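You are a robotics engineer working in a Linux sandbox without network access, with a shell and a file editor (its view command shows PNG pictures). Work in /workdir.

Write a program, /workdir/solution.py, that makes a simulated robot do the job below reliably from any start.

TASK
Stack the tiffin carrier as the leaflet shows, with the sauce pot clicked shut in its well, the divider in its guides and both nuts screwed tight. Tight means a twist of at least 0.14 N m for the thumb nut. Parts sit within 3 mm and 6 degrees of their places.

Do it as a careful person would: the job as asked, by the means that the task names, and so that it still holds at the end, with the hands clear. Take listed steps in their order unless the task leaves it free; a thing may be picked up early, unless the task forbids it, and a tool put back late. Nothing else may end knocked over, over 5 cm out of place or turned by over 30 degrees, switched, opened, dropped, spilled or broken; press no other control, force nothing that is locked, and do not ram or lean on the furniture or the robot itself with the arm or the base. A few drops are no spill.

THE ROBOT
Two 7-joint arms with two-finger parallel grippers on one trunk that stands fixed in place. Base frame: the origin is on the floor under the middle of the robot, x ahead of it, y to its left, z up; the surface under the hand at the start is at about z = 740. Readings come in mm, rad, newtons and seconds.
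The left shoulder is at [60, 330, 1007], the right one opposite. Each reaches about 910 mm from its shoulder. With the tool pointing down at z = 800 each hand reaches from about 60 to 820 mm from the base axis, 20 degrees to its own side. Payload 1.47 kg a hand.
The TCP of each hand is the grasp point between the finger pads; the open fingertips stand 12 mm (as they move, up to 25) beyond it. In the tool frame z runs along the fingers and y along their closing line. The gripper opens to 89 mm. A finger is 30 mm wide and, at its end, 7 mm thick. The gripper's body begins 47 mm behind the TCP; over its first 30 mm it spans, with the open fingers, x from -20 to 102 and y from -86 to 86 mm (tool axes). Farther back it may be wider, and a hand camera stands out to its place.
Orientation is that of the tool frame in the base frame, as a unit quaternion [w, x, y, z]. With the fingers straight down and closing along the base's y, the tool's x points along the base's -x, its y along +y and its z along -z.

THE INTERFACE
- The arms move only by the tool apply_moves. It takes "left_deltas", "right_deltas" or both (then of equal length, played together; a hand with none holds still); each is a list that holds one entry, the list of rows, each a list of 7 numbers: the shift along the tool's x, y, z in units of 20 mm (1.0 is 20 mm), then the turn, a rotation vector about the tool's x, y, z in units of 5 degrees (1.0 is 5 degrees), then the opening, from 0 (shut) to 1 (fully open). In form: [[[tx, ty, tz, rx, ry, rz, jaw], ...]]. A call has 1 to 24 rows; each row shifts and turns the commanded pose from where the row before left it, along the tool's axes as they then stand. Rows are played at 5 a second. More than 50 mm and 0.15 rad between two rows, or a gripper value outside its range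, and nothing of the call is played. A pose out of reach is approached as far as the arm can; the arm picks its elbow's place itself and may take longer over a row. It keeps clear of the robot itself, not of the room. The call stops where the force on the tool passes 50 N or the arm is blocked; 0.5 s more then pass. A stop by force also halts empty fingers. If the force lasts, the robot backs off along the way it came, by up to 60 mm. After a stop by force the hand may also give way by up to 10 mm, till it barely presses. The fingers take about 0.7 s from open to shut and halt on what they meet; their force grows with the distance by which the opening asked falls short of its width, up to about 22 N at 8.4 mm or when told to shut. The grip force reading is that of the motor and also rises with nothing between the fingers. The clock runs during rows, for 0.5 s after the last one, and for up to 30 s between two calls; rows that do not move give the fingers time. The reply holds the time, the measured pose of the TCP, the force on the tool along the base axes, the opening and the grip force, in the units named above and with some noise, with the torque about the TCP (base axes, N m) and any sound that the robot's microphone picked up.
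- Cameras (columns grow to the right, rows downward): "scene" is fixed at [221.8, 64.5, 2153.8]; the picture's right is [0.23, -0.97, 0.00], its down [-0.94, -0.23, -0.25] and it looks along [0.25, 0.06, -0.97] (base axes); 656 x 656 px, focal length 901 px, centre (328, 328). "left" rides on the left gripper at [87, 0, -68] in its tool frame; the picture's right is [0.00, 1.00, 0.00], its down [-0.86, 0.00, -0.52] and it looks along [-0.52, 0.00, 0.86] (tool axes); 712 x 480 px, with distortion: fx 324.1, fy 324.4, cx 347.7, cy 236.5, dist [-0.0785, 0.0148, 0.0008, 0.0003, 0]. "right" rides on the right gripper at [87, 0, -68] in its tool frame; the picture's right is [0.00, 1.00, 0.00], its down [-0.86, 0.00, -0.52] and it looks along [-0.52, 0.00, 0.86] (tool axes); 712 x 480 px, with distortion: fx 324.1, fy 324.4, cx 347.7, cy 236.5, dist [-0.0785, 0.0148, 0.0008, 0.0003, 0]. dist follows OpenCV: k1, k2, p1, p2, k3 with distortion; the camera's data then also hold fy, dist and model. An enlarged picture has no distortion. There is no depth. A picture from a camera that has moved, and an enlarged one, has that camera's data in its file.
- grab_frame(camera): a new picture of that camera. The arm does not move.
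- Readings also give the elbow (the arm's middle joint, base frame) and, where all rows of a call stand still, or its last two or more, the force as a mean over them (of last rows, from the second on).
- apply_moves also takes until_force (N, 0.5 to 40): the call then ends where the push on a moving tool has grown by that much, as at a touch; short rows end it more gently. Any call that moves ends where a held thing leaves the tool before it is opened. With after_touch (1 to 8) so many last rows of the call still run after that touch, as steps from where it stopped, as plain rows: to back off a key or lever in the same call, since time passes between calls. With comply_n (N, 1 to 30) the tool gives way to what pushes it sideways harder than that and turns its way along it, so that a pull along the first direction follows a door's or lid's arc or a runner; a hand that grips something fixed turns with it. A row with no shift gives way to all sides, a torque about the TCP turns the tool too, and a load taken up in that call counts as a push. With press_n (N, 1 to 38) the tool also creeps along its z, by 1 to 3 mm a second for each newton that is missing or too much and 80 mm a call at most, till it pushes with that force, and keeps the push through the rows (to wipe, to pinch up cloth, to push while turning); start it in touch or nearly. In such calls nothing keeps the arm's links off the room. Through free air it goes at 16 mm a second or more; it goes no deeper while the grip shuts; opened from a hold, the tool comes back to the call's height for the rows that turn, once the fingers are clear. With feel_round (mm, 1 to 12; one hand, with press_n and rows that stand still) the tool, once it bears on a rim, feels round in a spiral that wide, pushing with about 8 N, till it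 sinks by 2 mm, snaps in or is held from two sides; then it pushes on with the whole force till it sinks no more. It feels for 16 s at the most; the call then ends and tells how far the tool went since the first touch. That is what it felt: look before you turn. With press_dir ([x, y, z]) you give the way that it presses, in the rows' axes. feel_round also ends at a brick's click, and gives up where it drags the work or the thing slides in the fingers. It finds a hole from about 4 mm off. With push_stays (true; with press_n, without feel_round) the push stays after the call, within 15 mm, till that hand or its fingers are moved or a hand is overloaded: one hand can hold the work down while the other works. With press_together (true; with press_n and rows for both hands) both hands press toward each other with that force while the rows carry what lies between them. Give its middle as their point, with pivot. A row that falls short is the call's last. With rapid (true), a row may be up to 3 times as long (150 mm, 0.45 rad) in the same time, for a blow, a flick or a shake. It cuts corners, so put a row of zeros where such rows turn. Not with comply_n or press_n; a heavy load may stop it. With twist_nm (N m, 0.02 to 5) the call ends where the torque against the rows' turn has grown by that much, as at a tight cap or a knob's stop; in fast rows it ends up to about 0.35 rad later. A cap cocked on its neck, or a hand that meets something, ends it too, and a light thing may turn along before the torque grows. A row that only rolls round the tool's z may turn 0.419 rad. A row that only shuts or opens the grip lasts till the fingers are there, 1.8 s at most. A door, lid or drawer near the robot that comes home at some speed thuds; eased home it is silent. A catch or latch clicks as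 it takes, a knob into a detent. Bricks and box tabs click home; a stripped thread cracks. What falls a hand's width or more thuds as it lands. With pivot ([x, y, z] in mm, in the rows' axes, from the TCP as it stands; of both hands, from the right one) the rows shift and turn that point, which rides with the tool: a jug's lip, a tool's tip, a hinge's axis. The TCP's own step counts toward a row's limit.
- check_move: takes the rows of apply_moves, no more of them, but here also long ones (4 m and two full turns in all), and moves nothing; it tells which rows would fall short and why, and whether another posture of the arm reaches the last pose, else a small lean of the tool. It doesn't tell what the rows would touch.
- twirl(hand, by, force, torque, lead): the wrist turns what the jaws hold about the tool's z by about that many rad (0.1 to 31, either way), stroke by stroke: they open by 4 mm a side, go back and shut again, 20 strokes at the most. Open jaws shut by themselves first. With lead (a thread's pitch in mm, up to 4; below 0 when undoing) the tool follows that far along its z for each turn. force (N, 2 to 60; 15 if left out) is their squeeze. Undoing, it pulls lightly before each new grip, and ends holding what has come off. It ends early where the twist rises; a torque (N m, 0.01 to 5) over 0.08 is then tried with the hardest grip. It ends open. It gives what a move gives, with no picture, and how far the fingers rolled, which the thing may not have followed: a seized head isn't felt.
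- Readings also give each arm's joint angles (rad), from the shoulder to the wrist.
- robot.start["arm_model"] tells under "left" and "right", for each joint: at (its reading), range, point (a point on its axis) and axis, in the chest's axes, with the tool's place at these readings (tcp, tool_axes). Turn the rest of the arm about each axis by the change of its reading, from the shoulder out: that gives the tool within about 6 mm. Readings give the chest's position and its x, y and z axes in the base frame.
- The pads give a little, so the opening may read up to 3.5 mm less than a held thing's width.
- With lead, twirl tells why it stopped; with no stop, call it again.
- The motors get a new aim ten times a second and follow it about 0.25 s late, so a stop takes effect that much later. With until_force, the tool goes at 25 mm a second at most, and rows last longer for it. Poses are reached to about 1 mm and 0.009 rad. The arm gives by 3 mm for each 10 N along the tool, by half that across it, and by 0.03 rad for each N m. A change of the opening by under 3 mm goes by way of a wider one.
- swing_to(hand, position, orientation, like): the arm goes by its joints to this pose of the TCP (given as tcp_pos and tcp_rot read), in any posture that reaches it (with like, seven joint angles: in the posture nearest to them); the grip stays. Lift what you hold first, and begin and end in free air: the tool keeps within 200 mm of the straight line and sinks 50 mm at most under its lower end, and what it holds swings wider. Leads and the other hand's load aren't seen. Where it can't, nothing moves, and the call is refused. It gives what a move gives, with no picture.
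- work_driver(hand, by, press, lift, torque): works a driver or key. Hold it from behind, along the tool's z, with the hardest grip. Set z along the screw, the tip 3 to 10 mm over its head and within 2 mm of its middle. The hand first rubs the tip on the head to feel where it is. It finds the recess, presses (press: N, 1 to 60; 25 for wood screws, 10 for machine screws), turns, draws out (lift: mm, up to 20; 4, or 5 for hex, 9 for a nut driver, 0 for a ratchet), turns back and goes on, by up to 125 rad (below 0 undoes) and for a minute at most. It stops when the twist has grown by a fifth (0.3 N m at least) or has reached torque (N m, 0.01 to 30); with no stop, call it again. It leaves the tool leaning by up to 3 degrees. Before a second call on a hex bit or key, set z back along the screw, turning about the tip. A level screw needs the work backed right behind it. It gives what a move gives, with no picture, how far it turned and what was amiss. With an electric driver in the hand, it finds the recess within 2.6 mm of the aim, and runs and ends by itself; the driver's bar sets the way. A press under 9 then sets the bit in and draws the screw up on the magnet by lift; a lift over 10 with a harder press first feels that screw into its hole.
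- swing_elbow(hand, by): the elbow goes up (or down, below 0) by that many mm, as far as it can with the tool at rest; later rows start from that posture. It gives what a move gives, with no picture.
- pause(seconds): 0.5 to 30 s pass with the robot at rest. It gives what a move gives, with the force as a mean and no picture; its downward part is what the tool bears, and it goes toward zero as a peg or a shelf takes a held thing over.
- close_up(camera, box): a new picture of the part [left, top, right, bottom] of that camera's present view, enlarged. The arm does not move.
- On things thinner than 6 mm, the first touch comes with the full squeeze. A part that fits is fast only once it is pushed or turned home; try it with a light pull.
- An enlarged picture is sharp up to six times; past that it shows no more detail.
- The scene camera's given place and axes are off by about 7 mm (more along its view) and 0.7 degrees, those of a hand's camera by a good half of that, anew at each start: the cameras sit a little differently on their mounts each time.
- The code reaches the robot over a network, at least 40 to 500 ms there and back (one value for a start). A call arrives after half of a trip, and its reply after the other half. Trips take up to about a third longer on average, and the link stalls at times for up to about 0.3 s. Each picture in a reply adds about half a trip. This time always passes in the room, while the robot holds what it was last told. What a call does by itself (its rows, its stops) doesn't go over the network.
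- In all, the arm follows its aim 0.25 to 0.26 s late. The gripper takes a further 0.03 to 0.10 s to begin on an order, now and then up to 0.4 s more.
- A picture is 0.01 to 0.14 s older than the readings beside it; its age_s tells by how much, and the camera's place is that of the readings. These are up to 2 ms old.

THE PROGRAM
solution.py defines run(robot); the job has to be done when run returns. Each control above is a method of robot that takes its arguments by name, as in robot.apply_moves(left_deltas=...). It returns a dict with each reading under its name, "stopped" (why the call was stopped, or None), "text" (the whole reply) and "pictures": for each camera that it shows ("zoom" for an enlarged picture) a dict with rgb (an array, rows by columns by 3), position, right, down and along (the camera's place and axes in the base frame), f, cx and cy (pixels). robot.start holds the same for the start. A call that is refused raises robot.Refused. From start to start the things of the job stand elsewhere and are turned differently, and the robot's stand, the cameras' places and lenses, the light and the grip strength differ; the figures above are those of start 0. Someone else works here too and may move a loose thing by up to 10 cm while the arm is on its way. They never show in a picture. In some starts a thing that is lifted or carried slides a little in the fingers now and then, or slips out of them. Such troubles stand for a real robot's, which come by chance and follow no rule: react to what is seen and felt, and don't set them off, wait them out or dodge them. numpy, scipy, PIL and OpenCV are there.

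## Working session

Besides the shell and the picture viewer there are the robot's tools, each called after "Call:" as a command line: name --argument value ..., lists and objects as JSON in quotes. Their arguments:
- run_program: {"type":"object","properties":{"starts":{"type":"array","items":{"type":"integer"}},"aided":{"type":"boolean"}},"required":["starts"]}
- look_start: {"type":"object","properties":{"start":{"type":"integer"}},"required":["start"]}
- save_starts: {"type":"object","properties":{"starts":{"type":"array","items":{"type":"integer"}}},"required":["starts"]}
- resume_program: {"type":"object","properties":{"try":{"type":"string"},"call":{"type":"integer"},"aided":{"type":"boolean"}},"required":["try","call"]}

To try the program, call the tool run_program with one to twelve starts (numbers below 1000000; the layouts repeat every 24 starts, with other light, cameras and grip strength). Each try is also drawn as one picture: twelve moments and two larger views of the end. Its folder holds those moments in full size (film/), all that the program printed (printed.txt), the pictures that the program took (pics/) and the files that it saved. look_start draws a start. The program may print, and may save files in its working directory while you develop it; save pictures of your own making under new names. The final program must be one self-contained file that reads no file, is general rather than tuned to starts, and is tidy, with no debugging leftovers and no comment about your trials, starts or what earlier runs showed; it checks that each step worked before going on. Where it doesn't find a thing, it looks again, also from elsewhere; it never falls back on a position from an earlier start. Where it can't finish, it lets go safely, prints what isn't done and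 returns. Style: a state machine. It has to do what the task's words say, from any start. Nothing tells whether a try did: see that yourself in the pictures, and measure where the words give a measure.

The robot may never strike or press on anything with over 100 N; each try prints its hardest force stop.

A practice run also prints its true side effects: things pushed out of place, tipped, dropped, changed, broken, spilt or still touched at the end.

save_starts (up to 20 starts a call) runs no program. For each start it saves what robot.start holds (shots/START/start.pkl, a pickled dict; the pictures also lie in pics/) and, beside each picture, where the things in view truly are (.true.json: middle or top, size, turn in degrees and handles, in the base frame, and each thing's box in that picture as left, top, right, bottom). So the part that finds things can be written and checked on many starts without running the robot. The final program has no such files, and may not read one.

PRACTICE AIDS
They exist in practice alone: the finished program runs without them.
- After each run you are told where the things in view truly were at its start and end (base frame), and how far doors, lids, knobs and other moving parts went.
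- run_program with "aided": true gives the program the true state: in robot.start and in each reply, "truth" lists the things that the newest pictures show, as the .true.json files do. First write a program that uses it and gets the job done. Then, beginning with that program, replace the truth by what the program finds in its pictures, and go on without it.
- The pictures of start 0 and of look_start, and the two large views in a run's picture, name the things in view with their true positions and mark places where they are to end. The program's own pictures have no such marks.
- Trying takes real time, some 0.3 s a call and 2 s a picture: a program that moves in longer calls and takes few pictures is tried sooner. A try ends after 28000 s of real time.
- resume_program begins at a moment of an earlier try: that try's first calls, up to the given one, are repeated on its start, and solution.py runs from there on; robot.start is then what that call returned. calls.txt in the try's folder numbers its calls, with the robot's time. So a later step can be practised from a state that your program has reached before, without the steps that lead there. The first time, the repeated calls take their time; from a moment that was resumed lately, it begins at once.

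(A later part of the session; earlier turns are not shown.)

```bash
cd /workdir && wc -l src/*.py && cat src/a_base.py src/b_parts.py
```

```text
  111 src/a_base.py
  261 src/b_parts.py
  439 src/c_vision.py
  120 src/d_room.py
  409 src/e_arm.py
  154 src/f_plan.py
  479 src/g_job.py
 1973 total
"""Stack the tiffin carrier in the leaflet's order and screw its two nuts tight.

Lengths are in mm and angles in rad. A pose is a 4 x 4 matrix. A part's own frame has its origin
in the middle of its underside, z up, and x along its ears or its length.
"""
import itertools
from dataclasses import dataclass, field
from enum import Enum, auto

import cv2
import numpy as np
from scipy import ndimage
from scipy.spatial.transform import Rotation

TABLE_Z = 740.0
WORK_X = (240.0, 1000.0)
WORK_Y = (-380.0, 620.0)
X_AXIS, Y_AXIS, Z_AXIS = np.eye(3)
DEG = np.pi / 180


class Trouble(Exception):
    """A step did not go as it should; the message says what was seen or felt.

    `remedy` is the state to go on with, where the usual recovery would not help.
    """

    def __init__(self, message, remedy=None):
        super().__init__(message)
        self.remedy = remedy


# ------------------------------------------------------------------------------------ geometry

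def unit(v):
    return v / np.maximum(np.linalg.norm(v, axis=-1, keepdims=True), 1e-12)


def wrap(angle, period=2 * np.pi):
    return (angle + period / 2) % period - period / 2


def turn(rotvec):
    return cv2.Rodrigues(np.asarray(rotvec, float))[0]


def rotvec_of(rotation):
    return Rotation.from_matrix(rotation[:3, :3]).as_rotvec()


def pose(position=(0, 0, 0), rotation=None):
    matrix = np.eye(4)
    matrix[:3, 3] = position
    if rotation is not None:
        matrix[:3, :3] = rotation
    return matrix


def level_pose(position, yaw=0.0):
    return pose(position, turn(Z_AXIS * yaw))


def inverse(matrix):
    return pose(-matrix[:3, :3].T @ matrix[:3, 3], matrix[:3, :3].T)


def moved(matrix, points):
    return np.asarray(points) @ matrix[:3, :3].T + matrix[:3, 3]


def shifted(matrix, shift):
    return pose(matrix[:3, 3] + shift, matrix[:3, :3])


def raised(matrix, height):
    return shifted(matrix, Z_AXIS * height)


def yaw_of(matrix):
    return np.arctan2(matrix[1, 0], matrix[0, 0])


def tilt_of(matrix):
    return np.arccos(np.clip(matrix[2, 2], -1, 1))


def between(start, end, share):
    rotation = start[:3, :3] @ turn(share * rotvec_of(inverse(start) @ end))
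    return pose(start[:3, 3] + share * (end[:3, 3] - start[:3, 3]), rotation)


def alike(one, other, distance, angle):
    step = inverse(one) @ other
    return np.linalg.norm(step[:3, 3]) < distance and np.linalg.norm(rotvec_of(step)) < angle


def ring(radius, z, count=24, first=0.0, last=2 * np.pi):
    angles = first + (np.arange(count) + 0.5) / count * (last - first)
    return np.stack([radius * np.cos(angles), radius * np.sin(angles), np.full(count, float(z))], 1)


def tool_down(heading, lean=0.0, towards=0.0):
    """Fingers down, camera side at `heading`, the tips leaning out by `lean` at azimuth `towards`."""
    axis = np.array([np.sin(towards), -np.cos(towards), 0.0])
    return turn(axis * lean) @ turn(Z_AXIS * heading) @ np.diag([1.0, -1.0, -1.0])


def tip_reach(opening):
    """How far the fingertips stand beyond the TCP; they swing on 55 mm links."""
    return np.sqrt(55.0 ** 2 - (opening / 2 - 8.6) ** 2) - 29.7


# --------------------------------------------------------------------------------------- parts

POST_X, POST_RADIUS, POST_TOP = 69.0, 3.0, 184.0
PLATE_TOP = 8.0
TIN_HEIGHT, TIN_INSIDE, TIN_OUTSIDE, EAR_TOP = 45.0, 54.0, 56.3, 40.0
TIN_PITCH, TIN_FLOOR = 41.0, 4.0
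HOLE_RADIUS = 4.25
BAR_TOP = 3.5
THREAD_PITCH, THREAD_RUN, NUT_TORQUE = 1.0, 6.7, 0.22


@dataclass
class Edge:
    """Points on a visible edge, its direction, the way off the part, and the part's colour there."""
    points: np.ndarray
    along: np.ndarray
    outward: np.ndarray
    colour: str


def arc(radius, z, colour, count=40, span=(0.0, 2 * np.pi), x=0.0, hollow=False):
    points = ring(radius, z, count, *span)
    outward = unit(points * [1, 1, 0])
    return Edge(points + X_AXIS * x, np.cross(Z_AXIS, outward), -outward if hollow else outward, colour)


def segment(start, end, outward, colour, count=8):
    start, end = np.array(start, float), np.array(end, float)
    points = start + (np.arange(count)[:, None] + 0.5) / count * (end - start)
    return Edge(points, np.tile(unit(end - start), (count, 1)),
                np.tile(np.array(outward, float), (count, 1)), colour)


def facing(eye, radius, x=0.0):
    """The span of angles of an upright cylinder's side that the eye sees."""
    middle = np.arctan2(eye[1], eye[0] - x)
    half = np.arccos(min(1.0, radius / max(np.hypot(eye[0] - x, eye[1]), 1e-6)))
    return middle - half, middle + half


def flanks(eye, radius, bottom, top, colour, count, x=0.0):
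    sides = [np.array([np.cos(a), np.sin(a), 0.0]) for a in facing(eye, radius, x)]
    return [segment(side * radius + [x, 0, bottom], side * radius + [x, 0, top], side, colour, count)
            for side in sides]


def cylinder(eye, radius, bottom, top, colour):
    first, last = facing(eye, radius)
    edges = [arc(radius, top, colour, 36, (last, first + 2 * np.pi))]
    if last - first > 0.3:
        edges.append(arc(radius, bottom, colour, 24, (first, last)))
    if np.hypot(eye[0], eye[1]) > 0.4 * eye[2] + radius:
        edges += flanks(eye, radius, bottom, top, colour, 4)
    return edges


def lug(side, start, end, half_width, z, holed=True):
    """A flat steel end that reaches along x, with the post's hole in it."""
    edges = [segment([side * end, 1 - half_width, z], [side * end, half_width - 1, z],
                     X_AXIS * side, 'steel')]
    edges += [segment([side * start, y * half_width, z], [side * (end - 1), y * half_width, z],
                      Y_AXIS * y, 'steel') for y in (-1, 1)]
    if holed:
        edges.append(arc(HOLE_RADIUS, z, 'steel', 18, x=side * POST_X, hollow=True))
    return edges


def post_edges(eye, lowest, places=(-POST_X, POST_X)):
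    edges = []
    for x in places:
        edges += flanks(eye, POST_RADIUS, lowest, POST_TOP - 3, 'any', 16, x)
        edges.append(arc(2, POST_TOP, 'any', 16, x=x))
    return edges


def frame_edges(eye):
    edges = [arc(60, 6.7, 'steel', 30, (a + 0.3, a + np.pi - 0.3)) for a in (0, np.pi)]
    for side in (-1, 1):
        edges += lug(side, 62, 81, 13, 6, holed=False)
    return edges + post_edges(eye, 30)


def tin_edges(eye):
    edges = [arc(TIN_INSIDE, TIN_HEIGHT, 'cream', 80)]
    for side in (-1, 1):
        edges += lug(side, 61, 80, 11, EAR_TOP)
    return edges


def pot_edges(eye):
    return cylinder(eye, 18, 0, 25, 'orange') + [arc(16.5, 25, 'any', 36), arc(18, 25, 'any', 16, facing(eye, 24))]


def stopper_edges(eye):
    return cylinder(eye, 18, 6.3, 14.1, 'blue') + [arc(17.5, 14.6, 'any', 14, facing(eye, 24))]


def nut_edges(eye):
    return cylinder(eye, 12.5, 7, 17, 'gold') + [arc(3.35, 17, 'any', 14),
                                                 arc(12.5, 17, 'any', 14, facing(eye, 18))]


def lid_edges(eye):
    return cylinder(eye, 16.8, 11, 23.7, 'navy') + [arc(56, 6, 'cream', 70)]


def brow(eye, centre, radius, along, half, outward, colour):
    """The outline of a rounded edge that runs `half` mm either way from `centre`."""
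    normal = unit(np.cross(along, eye - centre))
    normal *= np.sign(normal @ outward)
    middle = centre + radius * normal
    return segment(middle - half * along, middle + half * along, normal, colour, 12)


def handle_edges(eye):
    edges = []
    for side in (-1, 1):
        hidden_to = side * (eye[0] + (side * 35.5 - eye[0]) * (eye[2] - BAR_TOP) / (eye[2] - 41))
        if hidden_to < 78:
            edges += lug(side, max(42, hidden_to), 81, 12, BAR_TOP, holed=hidden_to < 63)
        z = 39 if side * eye[1] < 9 else 31
        edges.append(brow(eye, np.array([0, side * 5, z]), 4, X_AXIS, 26, Y_AXIS * side, 'wood'))
        if side * eye[0] > 40:
            edges += [segment([side * x, -7, 39], [side * x, 7, 39], -X_AXIS * side, colour, 12)
                      for x, colour in ((32.5, 'steel'), (35.5, 'any'))]
        elif side * eye[0] < -20:
            edges.append(brow(eye, np.array([side * 28.5, 0, 39]), 4, Y_AXIS, 4.5, X_AXIS * side, 'wood'))
    return edges


def divider_edges(eye):
    """The outline of a plate; its lower edge, which stands in a slot, is left out."""
    edges = []
    for side in (-1, 1):
        if side * eye[1] < 1.5:
            edges.append(segment([-47, side * 1.5, 34], [47, side * 1.5, 34], Y_AXIS * side, 'red', 24))
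        else:
            edges += [segment([end * 37, side * 1.5, 0], [end * 47, side * 1.5, 0], -Z_AXIS, 'red', 4)
                      for end in (-1, 1)]
        if side * eye[0] < 49:
            edges.append(segment([side * 49, -1, 33.5], [side * 49, 1, 33.5], X_AXIS * side, 'red', 4))
        else:
            edges.append(segment([side * 49, -1, 0.5], [side * 49, 1, 0.5], X_AXIS * side, 'red', 4))
        for face in (-1, 1):
            end_seen, face_seen = side * eye[0] > 49, face * eye[1] > 1.5
            if end_seen != face_seen:
                edges.append(segment([side * 49, face * 1.5, 3], [side * 49, face * 1.5, 31],
                                     Y_AXIS * face if end_seen else X_AXIS * side, 'red'))
    return edges


@dataclass(frozen=True)
class Grip:
    """How to take a part: its width there, the fingertips' height, and spots as (x, y, heading)."""
    width: float
    tips: float
    spots: tuple
    margin: float = 9.0

    def tools(self, lean=0.0):
        """The tool's poses in the part's frame, the tips leaning out to the camera's side."""
        for x, y, heading in self.spots:
            rotation = tool_down(heading, lean, heading)
            ahead = min(9, 25 * np.sin(lean)) * np.cos(lean)
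            tips = [x + ahead * np.cos(heading), y + ahead * np.sin(heading), self.tips + 15 * np.sin(lean)]
            yield pose(tips - rotation[:, 2] * tip_reach(self.width), rotation)


def by_rim(*angles):
    spots = [(54.3 * np.cos(a), 54.3 * np.sin(a), a + side) for a in np.radians([*angles, *np.add(angles, 180)])
             for side in (-np.pi / 2, np.pi / 2)]
    return Grip(4.8, 24.0, tuple(spots))


def all_round(width, tips):
    return Grip(width, tips, tuple((0, 0, heading) for heading in np.arange(24) * 15 * DEG))


def across(width, tips, heading=0.0):
    return Grip(width, tips, ((0, 0, heading), (0, 0, heading + np.pi)))


@dataclass(frozen=True)
class Kind:
    """What is known of a part: its look, its bulk as upright cylinders (x, radius, top), its grips."""
    name: str
    colour: str
    edges: object
    bulk: tuple
    grips: tuple = ()
    round: bool = False

    @property
    def radius(self):
        return max(abs(x) + radius for x, radius, _ in self.bulk)

    @property
    def height(self):
        return max(top for _, _, top in self.bulk)

    @property
    def outline(self):
        return np.vstack([ring(radius, z, 12) + X_AXIS * x for x, radius, top in self.bulk for z in (0, top)])


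TIN_BULK = ((0, 57, 45), (-POST_X, 15, 40), (POST_X, 15, 40))
FRAME = Kind('frame', 'steel', frame_edges, ((0, 60, 8), (-POST_X, 16, 6), (POST_X, 16, 6),
                                             (-POST_X, 3, POST_TOP), (POST_X, 3, POST_TOP)))
GREEN_TIN = Kind('green tin', 'green', tin_edges, TIN_BULK, (by_rim(90),))
YELLOW_TIN = Kind('yellow tin', 'gold', tin_edges, TIN_BULK, (by_rim(62, 118),))
PINK_TIN = Kind('pink tin', 'pink', tin_edges, TIN_BULK, (by_rim(90),))
POT = Kind('sauce pot', 'orange', pot_edges, ((0, 18, 25),), (all_round(36, 10),), True)
STOPPER = Kind('stopper', 'blue', stopper_edges, ((0, 18, 15),), (all_round(36, 7.3),), True)
DIVIDER = Kind('divider', 'red', divider_edges, tuple((x, 6, 34) for x in range(-44, 45, 11)), (across(3, 17),))
LID = Kind('lid', 'navy', lid_edges, ((0, 56, 6), (0, 17, 24)), (all_round(33.6, 9),), True)
HANDLE = Kind('handle', 'wood', handle_edges,
              tuple((x, 14, 43 if abs(x) < 30 else 4) for x in range(-69, 70, 23)),
              (across(18, 24), across(71, 18, np.pi / 2)))
NUT = Kind('nut', 'gold', nut_edges, ((0, 12.5, 17),), (all_round(25, 7),), True)
TINS = (GREEN_TIN, YELLOW_TIN, PINK_TIN)


@dataclass(frozen=True)
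class Step:
    """One step of the leaflet: a part and its seat, in the frame's axes.

    The part is led to its seat by `guide`, which it first meets `entry` mm higher up. A tin's foot
    then has to find the tin that it `nests` in. `push` is the force that seats the part, and
    `leeway` how far over its seat it may then seem to be.
    """
    kind: Kind
    guide: Kind
    z: float
    entry: float
    nests: Kind = None
    x: float = 0.0
    yaw: float = 0.0
    push: float = 3.0
    leeway: float = 2.0


def tin_step(level):
    z = PLATE_TOP + level * TIN_PITCH
    return Step(TINS[level], FRAME, z, POST_TOP - z - EAR_TOP + 2.5, TINS[level - 1] if level else None)


LID_Z = PLATE_TOP + 3 * TIN_PITCH
HANDLE_Z = LID_Z + 24
NUT_Z = HANDLE_Z + 4.2
STEPS = (
    tin_step(0),
    Step(POT, GREEN_TIN, PLATE_TOP + TIN_FLOOR, 7),
    Step(STOPPER, POT, PLATE_TOP + TIN_FLOOR + 25 - 6.3, 6.3, push=14.0, leeway=1.3),
    tin_step(1),
    Step(DIVIDER, YELLOW_TIN, PLATE_TOP + TIN_PITCH + TIN_FLOOR, 29, yaw=np.pi / 2, leeway=12.0),
    tin_step(2),
    Step(LID, PINK_TIN, LID_Z, 4),
    Step(HANDLE, FRAME, HANDLE_Z, POST_TOP - HANDLE_Z),
    *(Step(NUT, FRAME, NUT_Z, POST_TOP - NUT_Z, x=x, push=5.0) for x in (-POST_X, POST_X)),
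)
```

```bash
cd /workdir && cat src/c_vision.py
```

```text
# -------------------------------------------------------------------------------------- vision

# Colours as (hue, hue tolerance, least and most saturation) in log(R/G), log(B/G) from neutral.
COLOURS = {
    'table': (-53, 22, 0.125, 0.28), 'steel': (0, 360, -1, 0.105), 'cream': (0, 360, -1, 0.125),
    'wood': (-42, 11, 0.36, 0.72), 'orange': (-54, 11, 0.76, 9), 'gold': (-79, 12, 0.55, 9),
    'red': (-10, 13, 0.62, 9), 'pink': (4, 20, 0.27, 0.66), 'green': (-146, 20, 0.27, 9),
    'blue': (134, 22, 0.42, 9), 'navy': (128, 28, 0.16, 0.42),
}
TABLE_TINT = np.array([0.115, -0.155])


def log_tint(rgb):
    logs = np.log(rgb + 4.0)
    return np.stack([logs[..., 0] - logs[..., 1], logs[..., 2] - logs[..., 1]], -1)


def grid_points(x_range, y_range, z, cell):
    xs, ys = np.arange(*x_range, cell), np.arange(*y_range, cell)
    return np.stack([*np.meshgrid(xs, ys, indexing='ij'), np.full((len(xs), len(ys)), float(z))], -1)


def gripper_boxes(opening):
    """What a hand camera sees of its own gripper, as ranges along the tool's axes."""
    half, tip = opening / 2, tip_reach(opening)
    boxes = [((-22, 22), (-54, 54), (-50, -44))]
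    for side in (-1, 1):
        boxes += [((-16, 16), (side * (half - 0.5), side * (half + 14)), (tip - 40, tip + 1)),
                  ((-14, 14), (side * (half / 2), side * (half + 32)), (-46, tip - 37))]
    return boxes


class View:
    """A picture, with the place of its camera and what may hide things in it.

    That is the hand's own gripper, and `screens`: upright cylinders as (x, y, radius, top).
    """

    def __init__(self, shot, camera, neutral=(0.0, 0.0), tool=None, opening=0.0):
        self.rgb = cv2.GaussianBlur(np.asarray(shot['rgb'], np.float32), (0, 0), 0.9)
        self.size = np.array(self.rgb.shape[1::-1])
        self.camera, self.neutral, self.tool, self.screens = camera, np.array(neutral), tool, ()
        self.focal = np.array([shot['f'], shot.get('fy', shot['f'])])
        self.centre = np.array([shot['cx'], shot['cy']]) - 0.5
        self.dist = np.array(shot['dist'], float) if 'dist' in shot else np.zeros(5)
        self.mask = np.zeros(self.rgb.shape[:2], np.uint8)
        for box in gripper_boxes(opening) if tool is not None else ():
            self.hide(moved(tool, list(itertools.product(*box))))

    @property
    def eye(self):
        return self.camera[:3, 3]

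    def depth(self, points):
        return (points - self.eye) @ self.camera[:3, 2]

    def project(self, points):
        local = (points - self.eye) @ self.camera[:3, :3]
        flat = local[..., :2] / np.maximum(local[..., 2:], 1e-3)
        r2 = np.minimum((flat ** 2).sum(-1, keepdims=True), 4.0)
        return self.centre + self.focal * flat * (1 + self.dist[0] * r2 + self.dist[1] * r2 ** 2)

    def inside(self, pixels, margin=0):
        return ((pixels >= margin) & (pixels <= self.size - 1 - margin)).all(-1)

    def hidden(self, pixels):
        """Which pixels show this camera's own fingers or gripper body."""
        columns, rows = np.clip(np.rint(pixels), 0, self.size - 1).astype(int).T
        return self.mask[rows, columns].T > 0

    def hide(self, points):
        """Count the outline of these points as hidden."""
        corners = np.clip(self.project(points), -3e4, 3e4).astype(np.int32)
        cv2.fillConvexPoly(self.mask, cv2.convexHull(corners), 1)

    def screened(self, points, x, y, radius, top):
        """Which points lie behind the wall of an upright cylinder."""
        start, ray = points[..., :2] - (x, y), self.eye - points
        a, b, c = (ray[..., :2] ** 2).sum(-1), (start * ray[..., :2]).sum(-1), (start ** 2).sum(-1) - radius ** 2
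        share = (-b - np.sign(c) * np.sqrt(np.abs(b * b - a * c))) / np.maximum(a, 1e-9)
        return (b * b > a * c) & (share > 0) & (share < 1) & (points[..., 2] + share * ray[..., 2] < top)

    def shows(self, points, margin=2):
        pixels = self.project(points)
        shown = self.inside(pixels, margin) & ~self.hidden(pixels)
        for screen in self.screens:
            shown &= ~self.screened(points, *screen)
        return shown

    def sample(self, pixels):
        grid = pixels.astype(np.float32).reshape(len(pixels), -1, 2)
        colours = cv2.remap(self.rgb, grid, None, cv2.INTER_LINEAR, borderMode=cv2.BORDER_REPLICATE)
        return colours.reshape(pixels.shape[:-1] + (3,))

    def likeness(self, rgb, colour):
        """How much each of these pixels has the named colour, from 0 to 1."""
        hue, tolerance, least, most = COLOURS[colour]
        tint = log_tint(rgb) - self.neutral
        strength = np.hypot(tint[..., 0], tint[..., 1])
        off = np.abs(wrap(np.arctan2(tint[..., 1], tint[..., 0]) / DEG - hue, 360))
        margins = [(tolerance - off) / 6, (strength - least) / 0.05, (most - strength) / 0.05]
        return np.clip(0.5 + np.minimum.reduce(margins), 0, 1)

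    def share(self, points, colour):
        """The share of these points that have the colour; nan if too few of them show."""
        seen = self.shows(points)
        if seen.sum() < max(3, 0.25 * len(points)):
            return np.nan
        return float(self.likeness(self.sample(self.project(points[seen])), colour).mean())


class Plan:
    """A view redrawn as seen from straight above, true to scale at one height."""

    def __init__(self, view, z, cell=1.5):
        self.view, self.z, self.cell = view, z, cell
        rough = grid_points(WORK_X, WORK_Y, z, 20)
        hits = rough[view.inside(view.project(rough))]
        if not len(hits):
            hits = rough[0, :1]
        self.points = grid_points(*zip(hits.min(0)[:2] - 20, hits.max(0)[:2] + 20), z, cell)
        pixels = view.project(self.points)
        self.seen = view.shows(self.points, 0)
        self.rgb = view.sample(pixels)

    def likeness(self, colour):
        return self.view.likeness(self.rgb, colour).astype(np.float32) * self.seen

    def blobs(self, colour):
        """Each patch of the colour that lies wholly in view, as (middle, yaw, length, width, area)."""
        labels, count = ndimage.label(self.likeness(colour) > 0.5, np.ones((3, 3)))
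        rim = ~ndimage.binary_erosion(self.seen)
        for number, box in enumerate(ndimage.find_objects(labels), 1):
            patch = labels[box] == number
            if patch.sum() * self.cell ** 2 < 80 or (patch & rim[box]).sum() * self.cell > 12:
                continue
            middle, (length, width), angle = cv2.minAreaRect(self.points[box][patch][:, :2].astype(np.float32))
            if width > length:
                length, width, angle = width, length, angle + 90
            yield (np.array([*middle, self.z]), angle * DEG, length + self.cell, width + self.cell,
                   patch.sum() * self.cell ** 2)

    def discs(self, radius):
        """The middles of uncoloured discs of this radius, the clearest first."""
        steps = np.arange(-round((radius + 10) / self.cell), round((radius + 10) / self.cell) + 1)
        distance = np.hypot(*np.meshgrid(steps, steps)) * self.cell
        plain, seen = self.likeness('cream'), self.seen.astype(np.float32)
        shares = []
        for low, high in ((radius - 22, radius - 2), (radius + 2, radius + 9)):
            band = ((distance > low) & (distance < high)).astype(np.float32)
            total, count = (cv2.filter2D(a, -1, band, borderType=cv2.BORDER_CONSTANT) for a in (plain, seen))
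            shares.append(np.where(count > 0.7 * band.sum(), total / np.maximum(count, 1), np.nan))
        score = np.nan_to_num(shares[0] - shares[1])
        peaks = (score > 0.45) & (score == ndimage.maximum_filter(score, int(60 / self.cell)))
        return self.points[peaks][np.argsort(-score[peaks])]


def ear_yaw(view, middle):
    """The direction of the two steel ears round this point, and how plainly they show."""
    patch = np.array([[x, y, 0.0] for x in (-77, -74, -63, 63, 74, 77) for y in (-8, -4, 4, 8)])
    beside = np.array([[x, y, 0.0] for x in (-76, -68, 68, 76) for y in (-18, 18)])
    yaws = np.arange(0, np.pi, 2 * DEG)
    scores = np.array([[view.share(moved(level_pose(middle, yaw), marks), 'cream')
                        for marks in (patch, beside)] for yaw in yaws])
    scores = ndimage.uniform_filter1d(np.nan_to_num(scores[:, 0] - 0.7 * scores[:, 1]), 3, mode='wrap')
    return yaws[scores.argmax()], scores.max()


def tin_colour(view, place, least=0.15):
    """Which tin this is, by the colour of its outside; None if less than that share of it shows."""
    first, last = facing(moved(inverse(place), view.eye), TIN_OUTSIDE)
    wall = moved(place, np.vstack([ring(TIN_OUTSIDE, z, 30, first, last) for z in (10, 20, 30)]))
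    shares = np.nan_to_num([view.share(wall, kind.colour) for kind in TINS])
    return TINS[shares.argmax()] if shares.max() > least else None


def neutral_tint(view):
    """The tint that grey things have in this camera, taken from the table's wood."""
    plan = Plan(view, TABLE_Z, 8)
    tints = log_tint(plan.rgb[plan.seen])
    tints = tints[(np.abs(tints - [0.29, -0.29]) < 0.21).all(1)]
    table = np.median(tints, 0)
    return np.median(tints[np.linalg.norm(tints - table, axis=1) < 0.06], 0) - TABLE_TINT


def spot(view, kind):
    """Rough poses of all parts on the table that may be of this kind."""
    found = []
    if kind is FRAME:
        for middle in Plan(view, TABLE_Z + PLATE_TOP).discs(60):
            yaw, score = ear_yaw(view, middle)
            place = level_pose([*middle[:2], TABLE_Z], yaw)
            if score > 0.25 and tin_colour(view, place) is None:
                found.append(place)
    elif kind in TINS:
        for middle in Plan(view, TABLE_Z + TIN_HEIGHT).discs(TIN_INSIDE):
            yaw, score = ear_yaw(view, middle - Z_AXIS * (TIN_HEIGHT - EAR_TOP))
            place = level_pose([*middle[:2], TABLE_Z], yaw)
            if score > 0.25 and tin_colour(view, place) in (kind, None):
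                found.append(place)
    else:
        z, lengths, widths, filled = BLOB_SHAPES[kind]
        for middle, yaw, length, width, area in Plan(view, TABLE_Z + z).blobs(kind.colour):
            place = level_pose([*middle[:2], TABLE_Z + (HOLDER_FLOOR if kind is DIVIDER else 0)], yaw)
            if (lengths[0] < length < lengths[1] and widths[0] < width < widths[1]
                    and area > filled * length * width and surroundings_fit(view, kind, place)):
                found.append(place)
    return found


# For parts found by their colour: its height, the range of length and width, and the filled share.
BLOB_SHAPES = {
    POT: (12.5, (30, 70), (27, 46), 0.5), STOPPER: (10, (30, 50), (28, 44), 0.6),
    NUT: (12, (20, 42), (19, 33), 0.6), LID: (15, (27, 58), (24, 42), 0.5),
    HANDLE: (35, (50, 80), (10, 38), 0.55), DIVIDER: (18, (75, 150), (1.5, 55), 0.3),
}
HOLDER_FLOOR = 4.0


def surroundings_fit(view, kind, place):
    if kind is LID:
        return view.share(moved(place, ring(42, 6)), 'cream') > 0.6
    if kind is HANDLE:
        bar = [[side * x, y, BAR_TOP] for side in (-1, 1) for x in (50, 55, 60) for y in (-5, 0, 5)]
        return view.share(moved(place, bar), 'cream') > 0.3
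    around = moved(place, ring(kind.radius + 12, kind.height / 2))
    return view.share(around, kind.colour) < 0.2 and view.share(around, 'table') > 0.3


def spot_carrier(view, top):
    """Rough poses of the frame under a tin whose underside is at the height `top`."""
    found = []
    for middle in Plan(view, top + TIN_HEIGHT).discs(TIN_INSIDE):
        yaw, score = ear_yaw(view, middle - Z_AXIS * (TIN_HEIGHT - EAR_TOP))
        if score > 0.25:
            found.append(level_pose([*middle[:2], TABLE_Z], yaw))
    return found


def edge_points(edges, place, eye):
    return moved(place, np.vstack([edge.points for edge in edges(moved(inverse(place), eye))]))


class Trace:
    """The edge strength that a view shows across each edge point of a model at a guessed pose."""
    STEP = 0.5

    def __init__(self, view, edges, place, reach):
        groups = edges(moved(inverse(place), view.eye))
        points = moved(place, np.vstack([g.points for g in groups]))
        along, outward = (np.vstack([getattr(g, key) for g in groups]) @ place[:3, :3].T
                          for key in ('along', 'outward'))
        colours = np.concatenate([[g.colour] * len(g.points) for g in groups])
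        pixels = view.project(points)
        normals = unit(view.project(points + 0.05 * along) - pixels) @ np.array([[0, 1], [-1, 0]])
        normals *= np.sign(((view.project(points + 0.05 * outward) - pixels) * normals).sum(1))[:, None]
        keep = view.shows(points, 6)
        self.view, self.points, self.pixels, self.normals = view, points[keep], pixels[keep], normals[keep]
        self.per_mm = view.focal[0] / np.maximum(view.depth(self.points), 20)
        self.half = int((reach * self.per_mm.max(initial=1) + 4) / self.STEP)
        self.offsets = np.arange(-self.half, self.half + 1) * self.STEP
        self.strength = np.zeros((0, len(self.offsets)))
        if keep.any():
            self.strength = self._strength(colours[keep])

    def _strength(self, colours):
        lines = self.pixels[:, None] + self.offsets[None, :, None] * self.normals[:, None]
        rgb = self.view.sample(lines)
        slope = np.linalg.norm(ndimage.gaussian_filter1d(rgb, 1.5, axis=1, order=1), axis=2) / self.STEP
        strength = slope / (0.02 * rgb.mean(2) + 1.0)
        for colour in set(colours) - {'any'}:
            rows = colours == colour
            like = self.view.likeness(ndimage.uniform_filter1d(rgb[rows], 3, axis=1), colour)
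            weight = (0.25 + 0.75 * np.roll(like, 6, 1)) * (1 - 0.6 * np.roll(like, -6, 1))
            strength[rows] *= ndimage.gaussian_filter1d(weight, 4, axis=1)
        self.slope = slope
        return strength * self.view.inside(lines, 2)

    def gain(self, twists, origin):
        """Pixels that each point moves across its edge for a unit of each twist about `origin`."""
        speeds = twists[:, None, :3] + np.cross(twists[:, None, 3:], self.points - origin)
        shift = self.view.project(self.points + 1e-3 * speeds) - self.pixels
        return (shift * self.normals).sum(-1).T / 1e-3

    def support(self, shifts, slack):
        """How well the edges show if the points move by each column of `shifts`."""
        width = max(1, int(slack * np.median(self.per_mm) / self.STEP))
        soft = self.strength / (self.strength + 1.5)
        soft = ndimage.uniform_filter1d(ndimage.maximum_filter1d(soft, width, axis=1), width, axis=1)
        index = np.clip(np.rint(shifts / self.STEP).astype(int) + self.half, 0, 2 * self.half)
        return np.take_along_axis(soft, index, 1).sum(0)

    def nearest(self, reach):
        """The offset of the likeliest edge near each point, and whether there is one."""
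        spread = np.maximum(reach * self.per_mm, 2.0)[:, None]
        peaks = (self.slope >= np.roll(self.slope, 1, 1)) & (self.slope >= np.roll(self.slope, -1, 1))
        score = peaks * np.sqrt(self.strength) * np.exp(-(self.offsets / spread) ** 2)
        best = np.clip(score.argmax(1), 1, 2 * self.half - 1)
        left, middle, right = (np.take_along_axis(self.slope, best[:, None] + k, 1)[:, 0] for k in (-1, 0, 1))
        fine = np.clip(0.5 * (left - right) / np.minimum(left - 2 * middle + right, -1e-6), -1, 1)
        return self.offsets[best] + fine * self.STEP, score.max(1) > 0.4


def freedom(axes, shift=(0, 0, 0), rotation=(0, 0, 0)):
    """Twists along and about the given axes, each as large as the pose may be off that way."""
    twists = [np.r_[axes[:3, k] * size, 0, 0, 0] for k, size in enumerate(shift) if size]
    return np.array(twists + [np.r_[0, 0, 0, axes[:3, k] * size] for k, size in enumerate(rotation) if size])


def twisted(place, twist, origin):
    spin = turn(twist[3:])
    return pose(origin + twist[:3] + spin @ (place[:3, 3] - origin), spin @ place[:3, :3])


def search(views, edges, place, twists, origin, reach):
    """The pose on a grid over the given twists at which the model's edges show best."""
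    steps = np.linspace(-1, 1, 41 if len(twists) < 3 else 21)
    grid = np.array(list(itertools.product(steps, repeat=len(twists))))
    support = -0.5 * (grid ** 2).sum(1)
    for view in views:
        trace = Trace(view, edges, place, 1.8 * reach)
        if len(trace.points):
            support += trace.support(trace.gain(twists, origin) @ grid.T, reach * (steps[1] - steps[0]))
    return twisted(place, grid[support.argmax()] @ twists, origin)


def edge_rows(trace, reach):
    """Each point's offset from its edge in pixels, and the weight that it deserves."""
    offsets, found = trace.nearest(reach)
    sigma = np.maximum(0.5, 0.3 * reach * trace.per_mm)
    return offsets, found / (sigma * (1 + (offsets / sigma) ** 2 / 4))


def fit(views, edges, guess, loose, fine=None, origin=None):
    """Fit a model to the views: a search over the twists `loose`, then least squares over `fine`.

    Returns the pose and the share of the model's visible edges that the pictures bear out.
    """
    origin = guess[:3, 3] if origin is None else origin
    fine = loose if fine is None else fine
    reach = np.linalg.norm(loose[:, :3], axis=1).max()
    place = search(views, edges, guess, loose, origin, reach)
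    place = search(views, edges, place, 0.3 * loose, origin, 0.3 * reach)
    total, agree = np.zeros(len(fine)), []
    for reach in (1.2, 0.8, 0.6, 0.4, 0.4):
        rows, wanted, agree = [np.eye(len(fine))], [-total], []
        for trace in (Trace(view, edges, place, 2 * reach) for view in views):
            if len(trace.points):
                offsets, weights = edge_rows(trace, reach)
                rows.append(trace.gain(fine, origin) * weights[:, None])
                wanted.append(offsets * weights)
                agree += list((weights > 0) & (np.abs(offsets) < np.maximum(1.2, 0.35 * trace.per_mm)))
        step = np.linalg.lstsq(np.vstack(rows), np.concatenate(wanted), rcond=None)[0]
        total += step
        place = twisted(place, step @ fine, origin)
    return place, np.sum(agree) / max(len(agree), 30)


def on_table(kind, slack=6.0):
    """The ways in which a rough pose of a part that stands level may be off."""
    return freedom(np.eye(3), (slack, slack, 0), (0, 0, 0 if kind.round else slack / kind.radius))


def fit_roughly(view, kind, guess, slack):
    """Fit a part that stands level to a view whose camera may be off along its own axis too."""
    place = fit([view], kind.edges, guess, on_table(kind, slack))[0]
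    return fit([view], kind.edges, place, freedom(view.camera, (slack / 3, slack / 3, 1.2 * slack)),
               freedom(np.eye(3), (slack, slack, slack), np.array([0.002, 0.002, 0.01]) * slack))


def adjust_camera(views, edges, places):
    """One adjustment of a camera's mount, and of the pose of the part that it saw.

    `places` are the part's poses as fitted in each view alone. Returns the common pose and the
    share of the edges that agree with it; the views take over the new mount.
    """
    mount = inverse(views[0].tool) @ views[0].camera
    place = level_pose([*np.mean([p[:2, 3] for p in places], 0), TABLE_Z], yaw_of(places[0]))
    of_part = freedom(np.eye(3), (20, 20, 0.3), (0, 0, 0.1))
    traces = [Trace(view, edges, alone, 1.2) for view, alone in zip(views, places)]
    sightings = []
    for trace, alone in zip(traces, places):
        offsets, weights = edge_rows(trace, 0.5)
        sightings.append((moved(inverse(alone), trace.points), trace.pixels + offsets[:, None] * trace.normals,
                          0.15 * weights))
    total = np.zeros(10)
    for _ in range(4):
        rows, wanted, agree = [np.eye(10)], [-total], []
        for view, trace, (points, seen, weights) in zip(views, traces, sightings):
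            trace.points = moved(place, points)
            trace.pixels = view.project(trace.points)
            offsets = ((seen - trace.pixels) * trace.normals).sum(1)
            of_camera = freedom(view.camera, (5, 5, 5), (0.01, 0.01, 0.01))
            gains = [trace.gain(of_part, place[:3, 3]), -trace.gain(of_camera, view.eye)]
            rows.append(np.hstack(gains) * weights[:, None])
            wanted.append(offsets * weights)
            agree += list(np.abs(offsets) < 0.5 * trace.per_mm)
        step = np.linalg.lstsq(np.vstack(rows), np.concatenate(wanted), rcond=None)[0]
        total += step
        place = twisted(place, step[:4] @ of_part, place[:3, 3])
        mount = mount @ pose(5 * step[4:7], turn(0.01 * step[7:]))
        for view in views:
            view.camera = view.tool @ mount
    return place, np.mean(agree)


def calibrate(views, tin):
    """Correct the views' camera from how they show a tin; returns the share of edges that agree."""
    for slack in (15, 4, 2, 1):
        places = [fit_roughly(view, PINK_TIN, tin, slack)[0] for view in views]
        tin, agreement = adjust_camera(views, tin_edges, places)
    return agreement


def clarity(view, edges, place):
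    """How strongly the model's edges show at this pose."""
    trace = Trace(view, edges, place, 1.0)
    near = np.abs(trace.offsets) <= 0.35 * trace.per_mm[:, None]
    return np.log1p(trace.strength * near).max(1).sum() / max(len(near), 30)


def slides(kind, tool, hold, size):
    """The twists by which a part may slide along the pads, out of them, and tip between them.

    A tin turns as its curved wall slides along.
    """
    twists = freedom(tool, (size, 0, size), (0, 0.02 * size, 0))
    if kind in TINS:
        twists[0, 3:] = tool[:3, 2] * size / hold[1, 3]
    return twists


def read_hold(view, kind, guess, slack):
    """A held part's pose in the tool's frame as the picture has it, and how well the edges agree."""
    fine = np.vstack([slides(kind, view.tool, guess, 2), freedom(view.tool, (0.7, 0.3, 0), (0.01, 0, 0.01))])
    pads = moved(view.tool, [0, 0, tip_reach(kind.grips[0].width) - 7])
    place, agreement = fit([view], kind.edges, view.tool @ guess, slides(kind, view.tool, guess, slack), fine, pads)
    return inverse(view.tool) @ place, agreement
```

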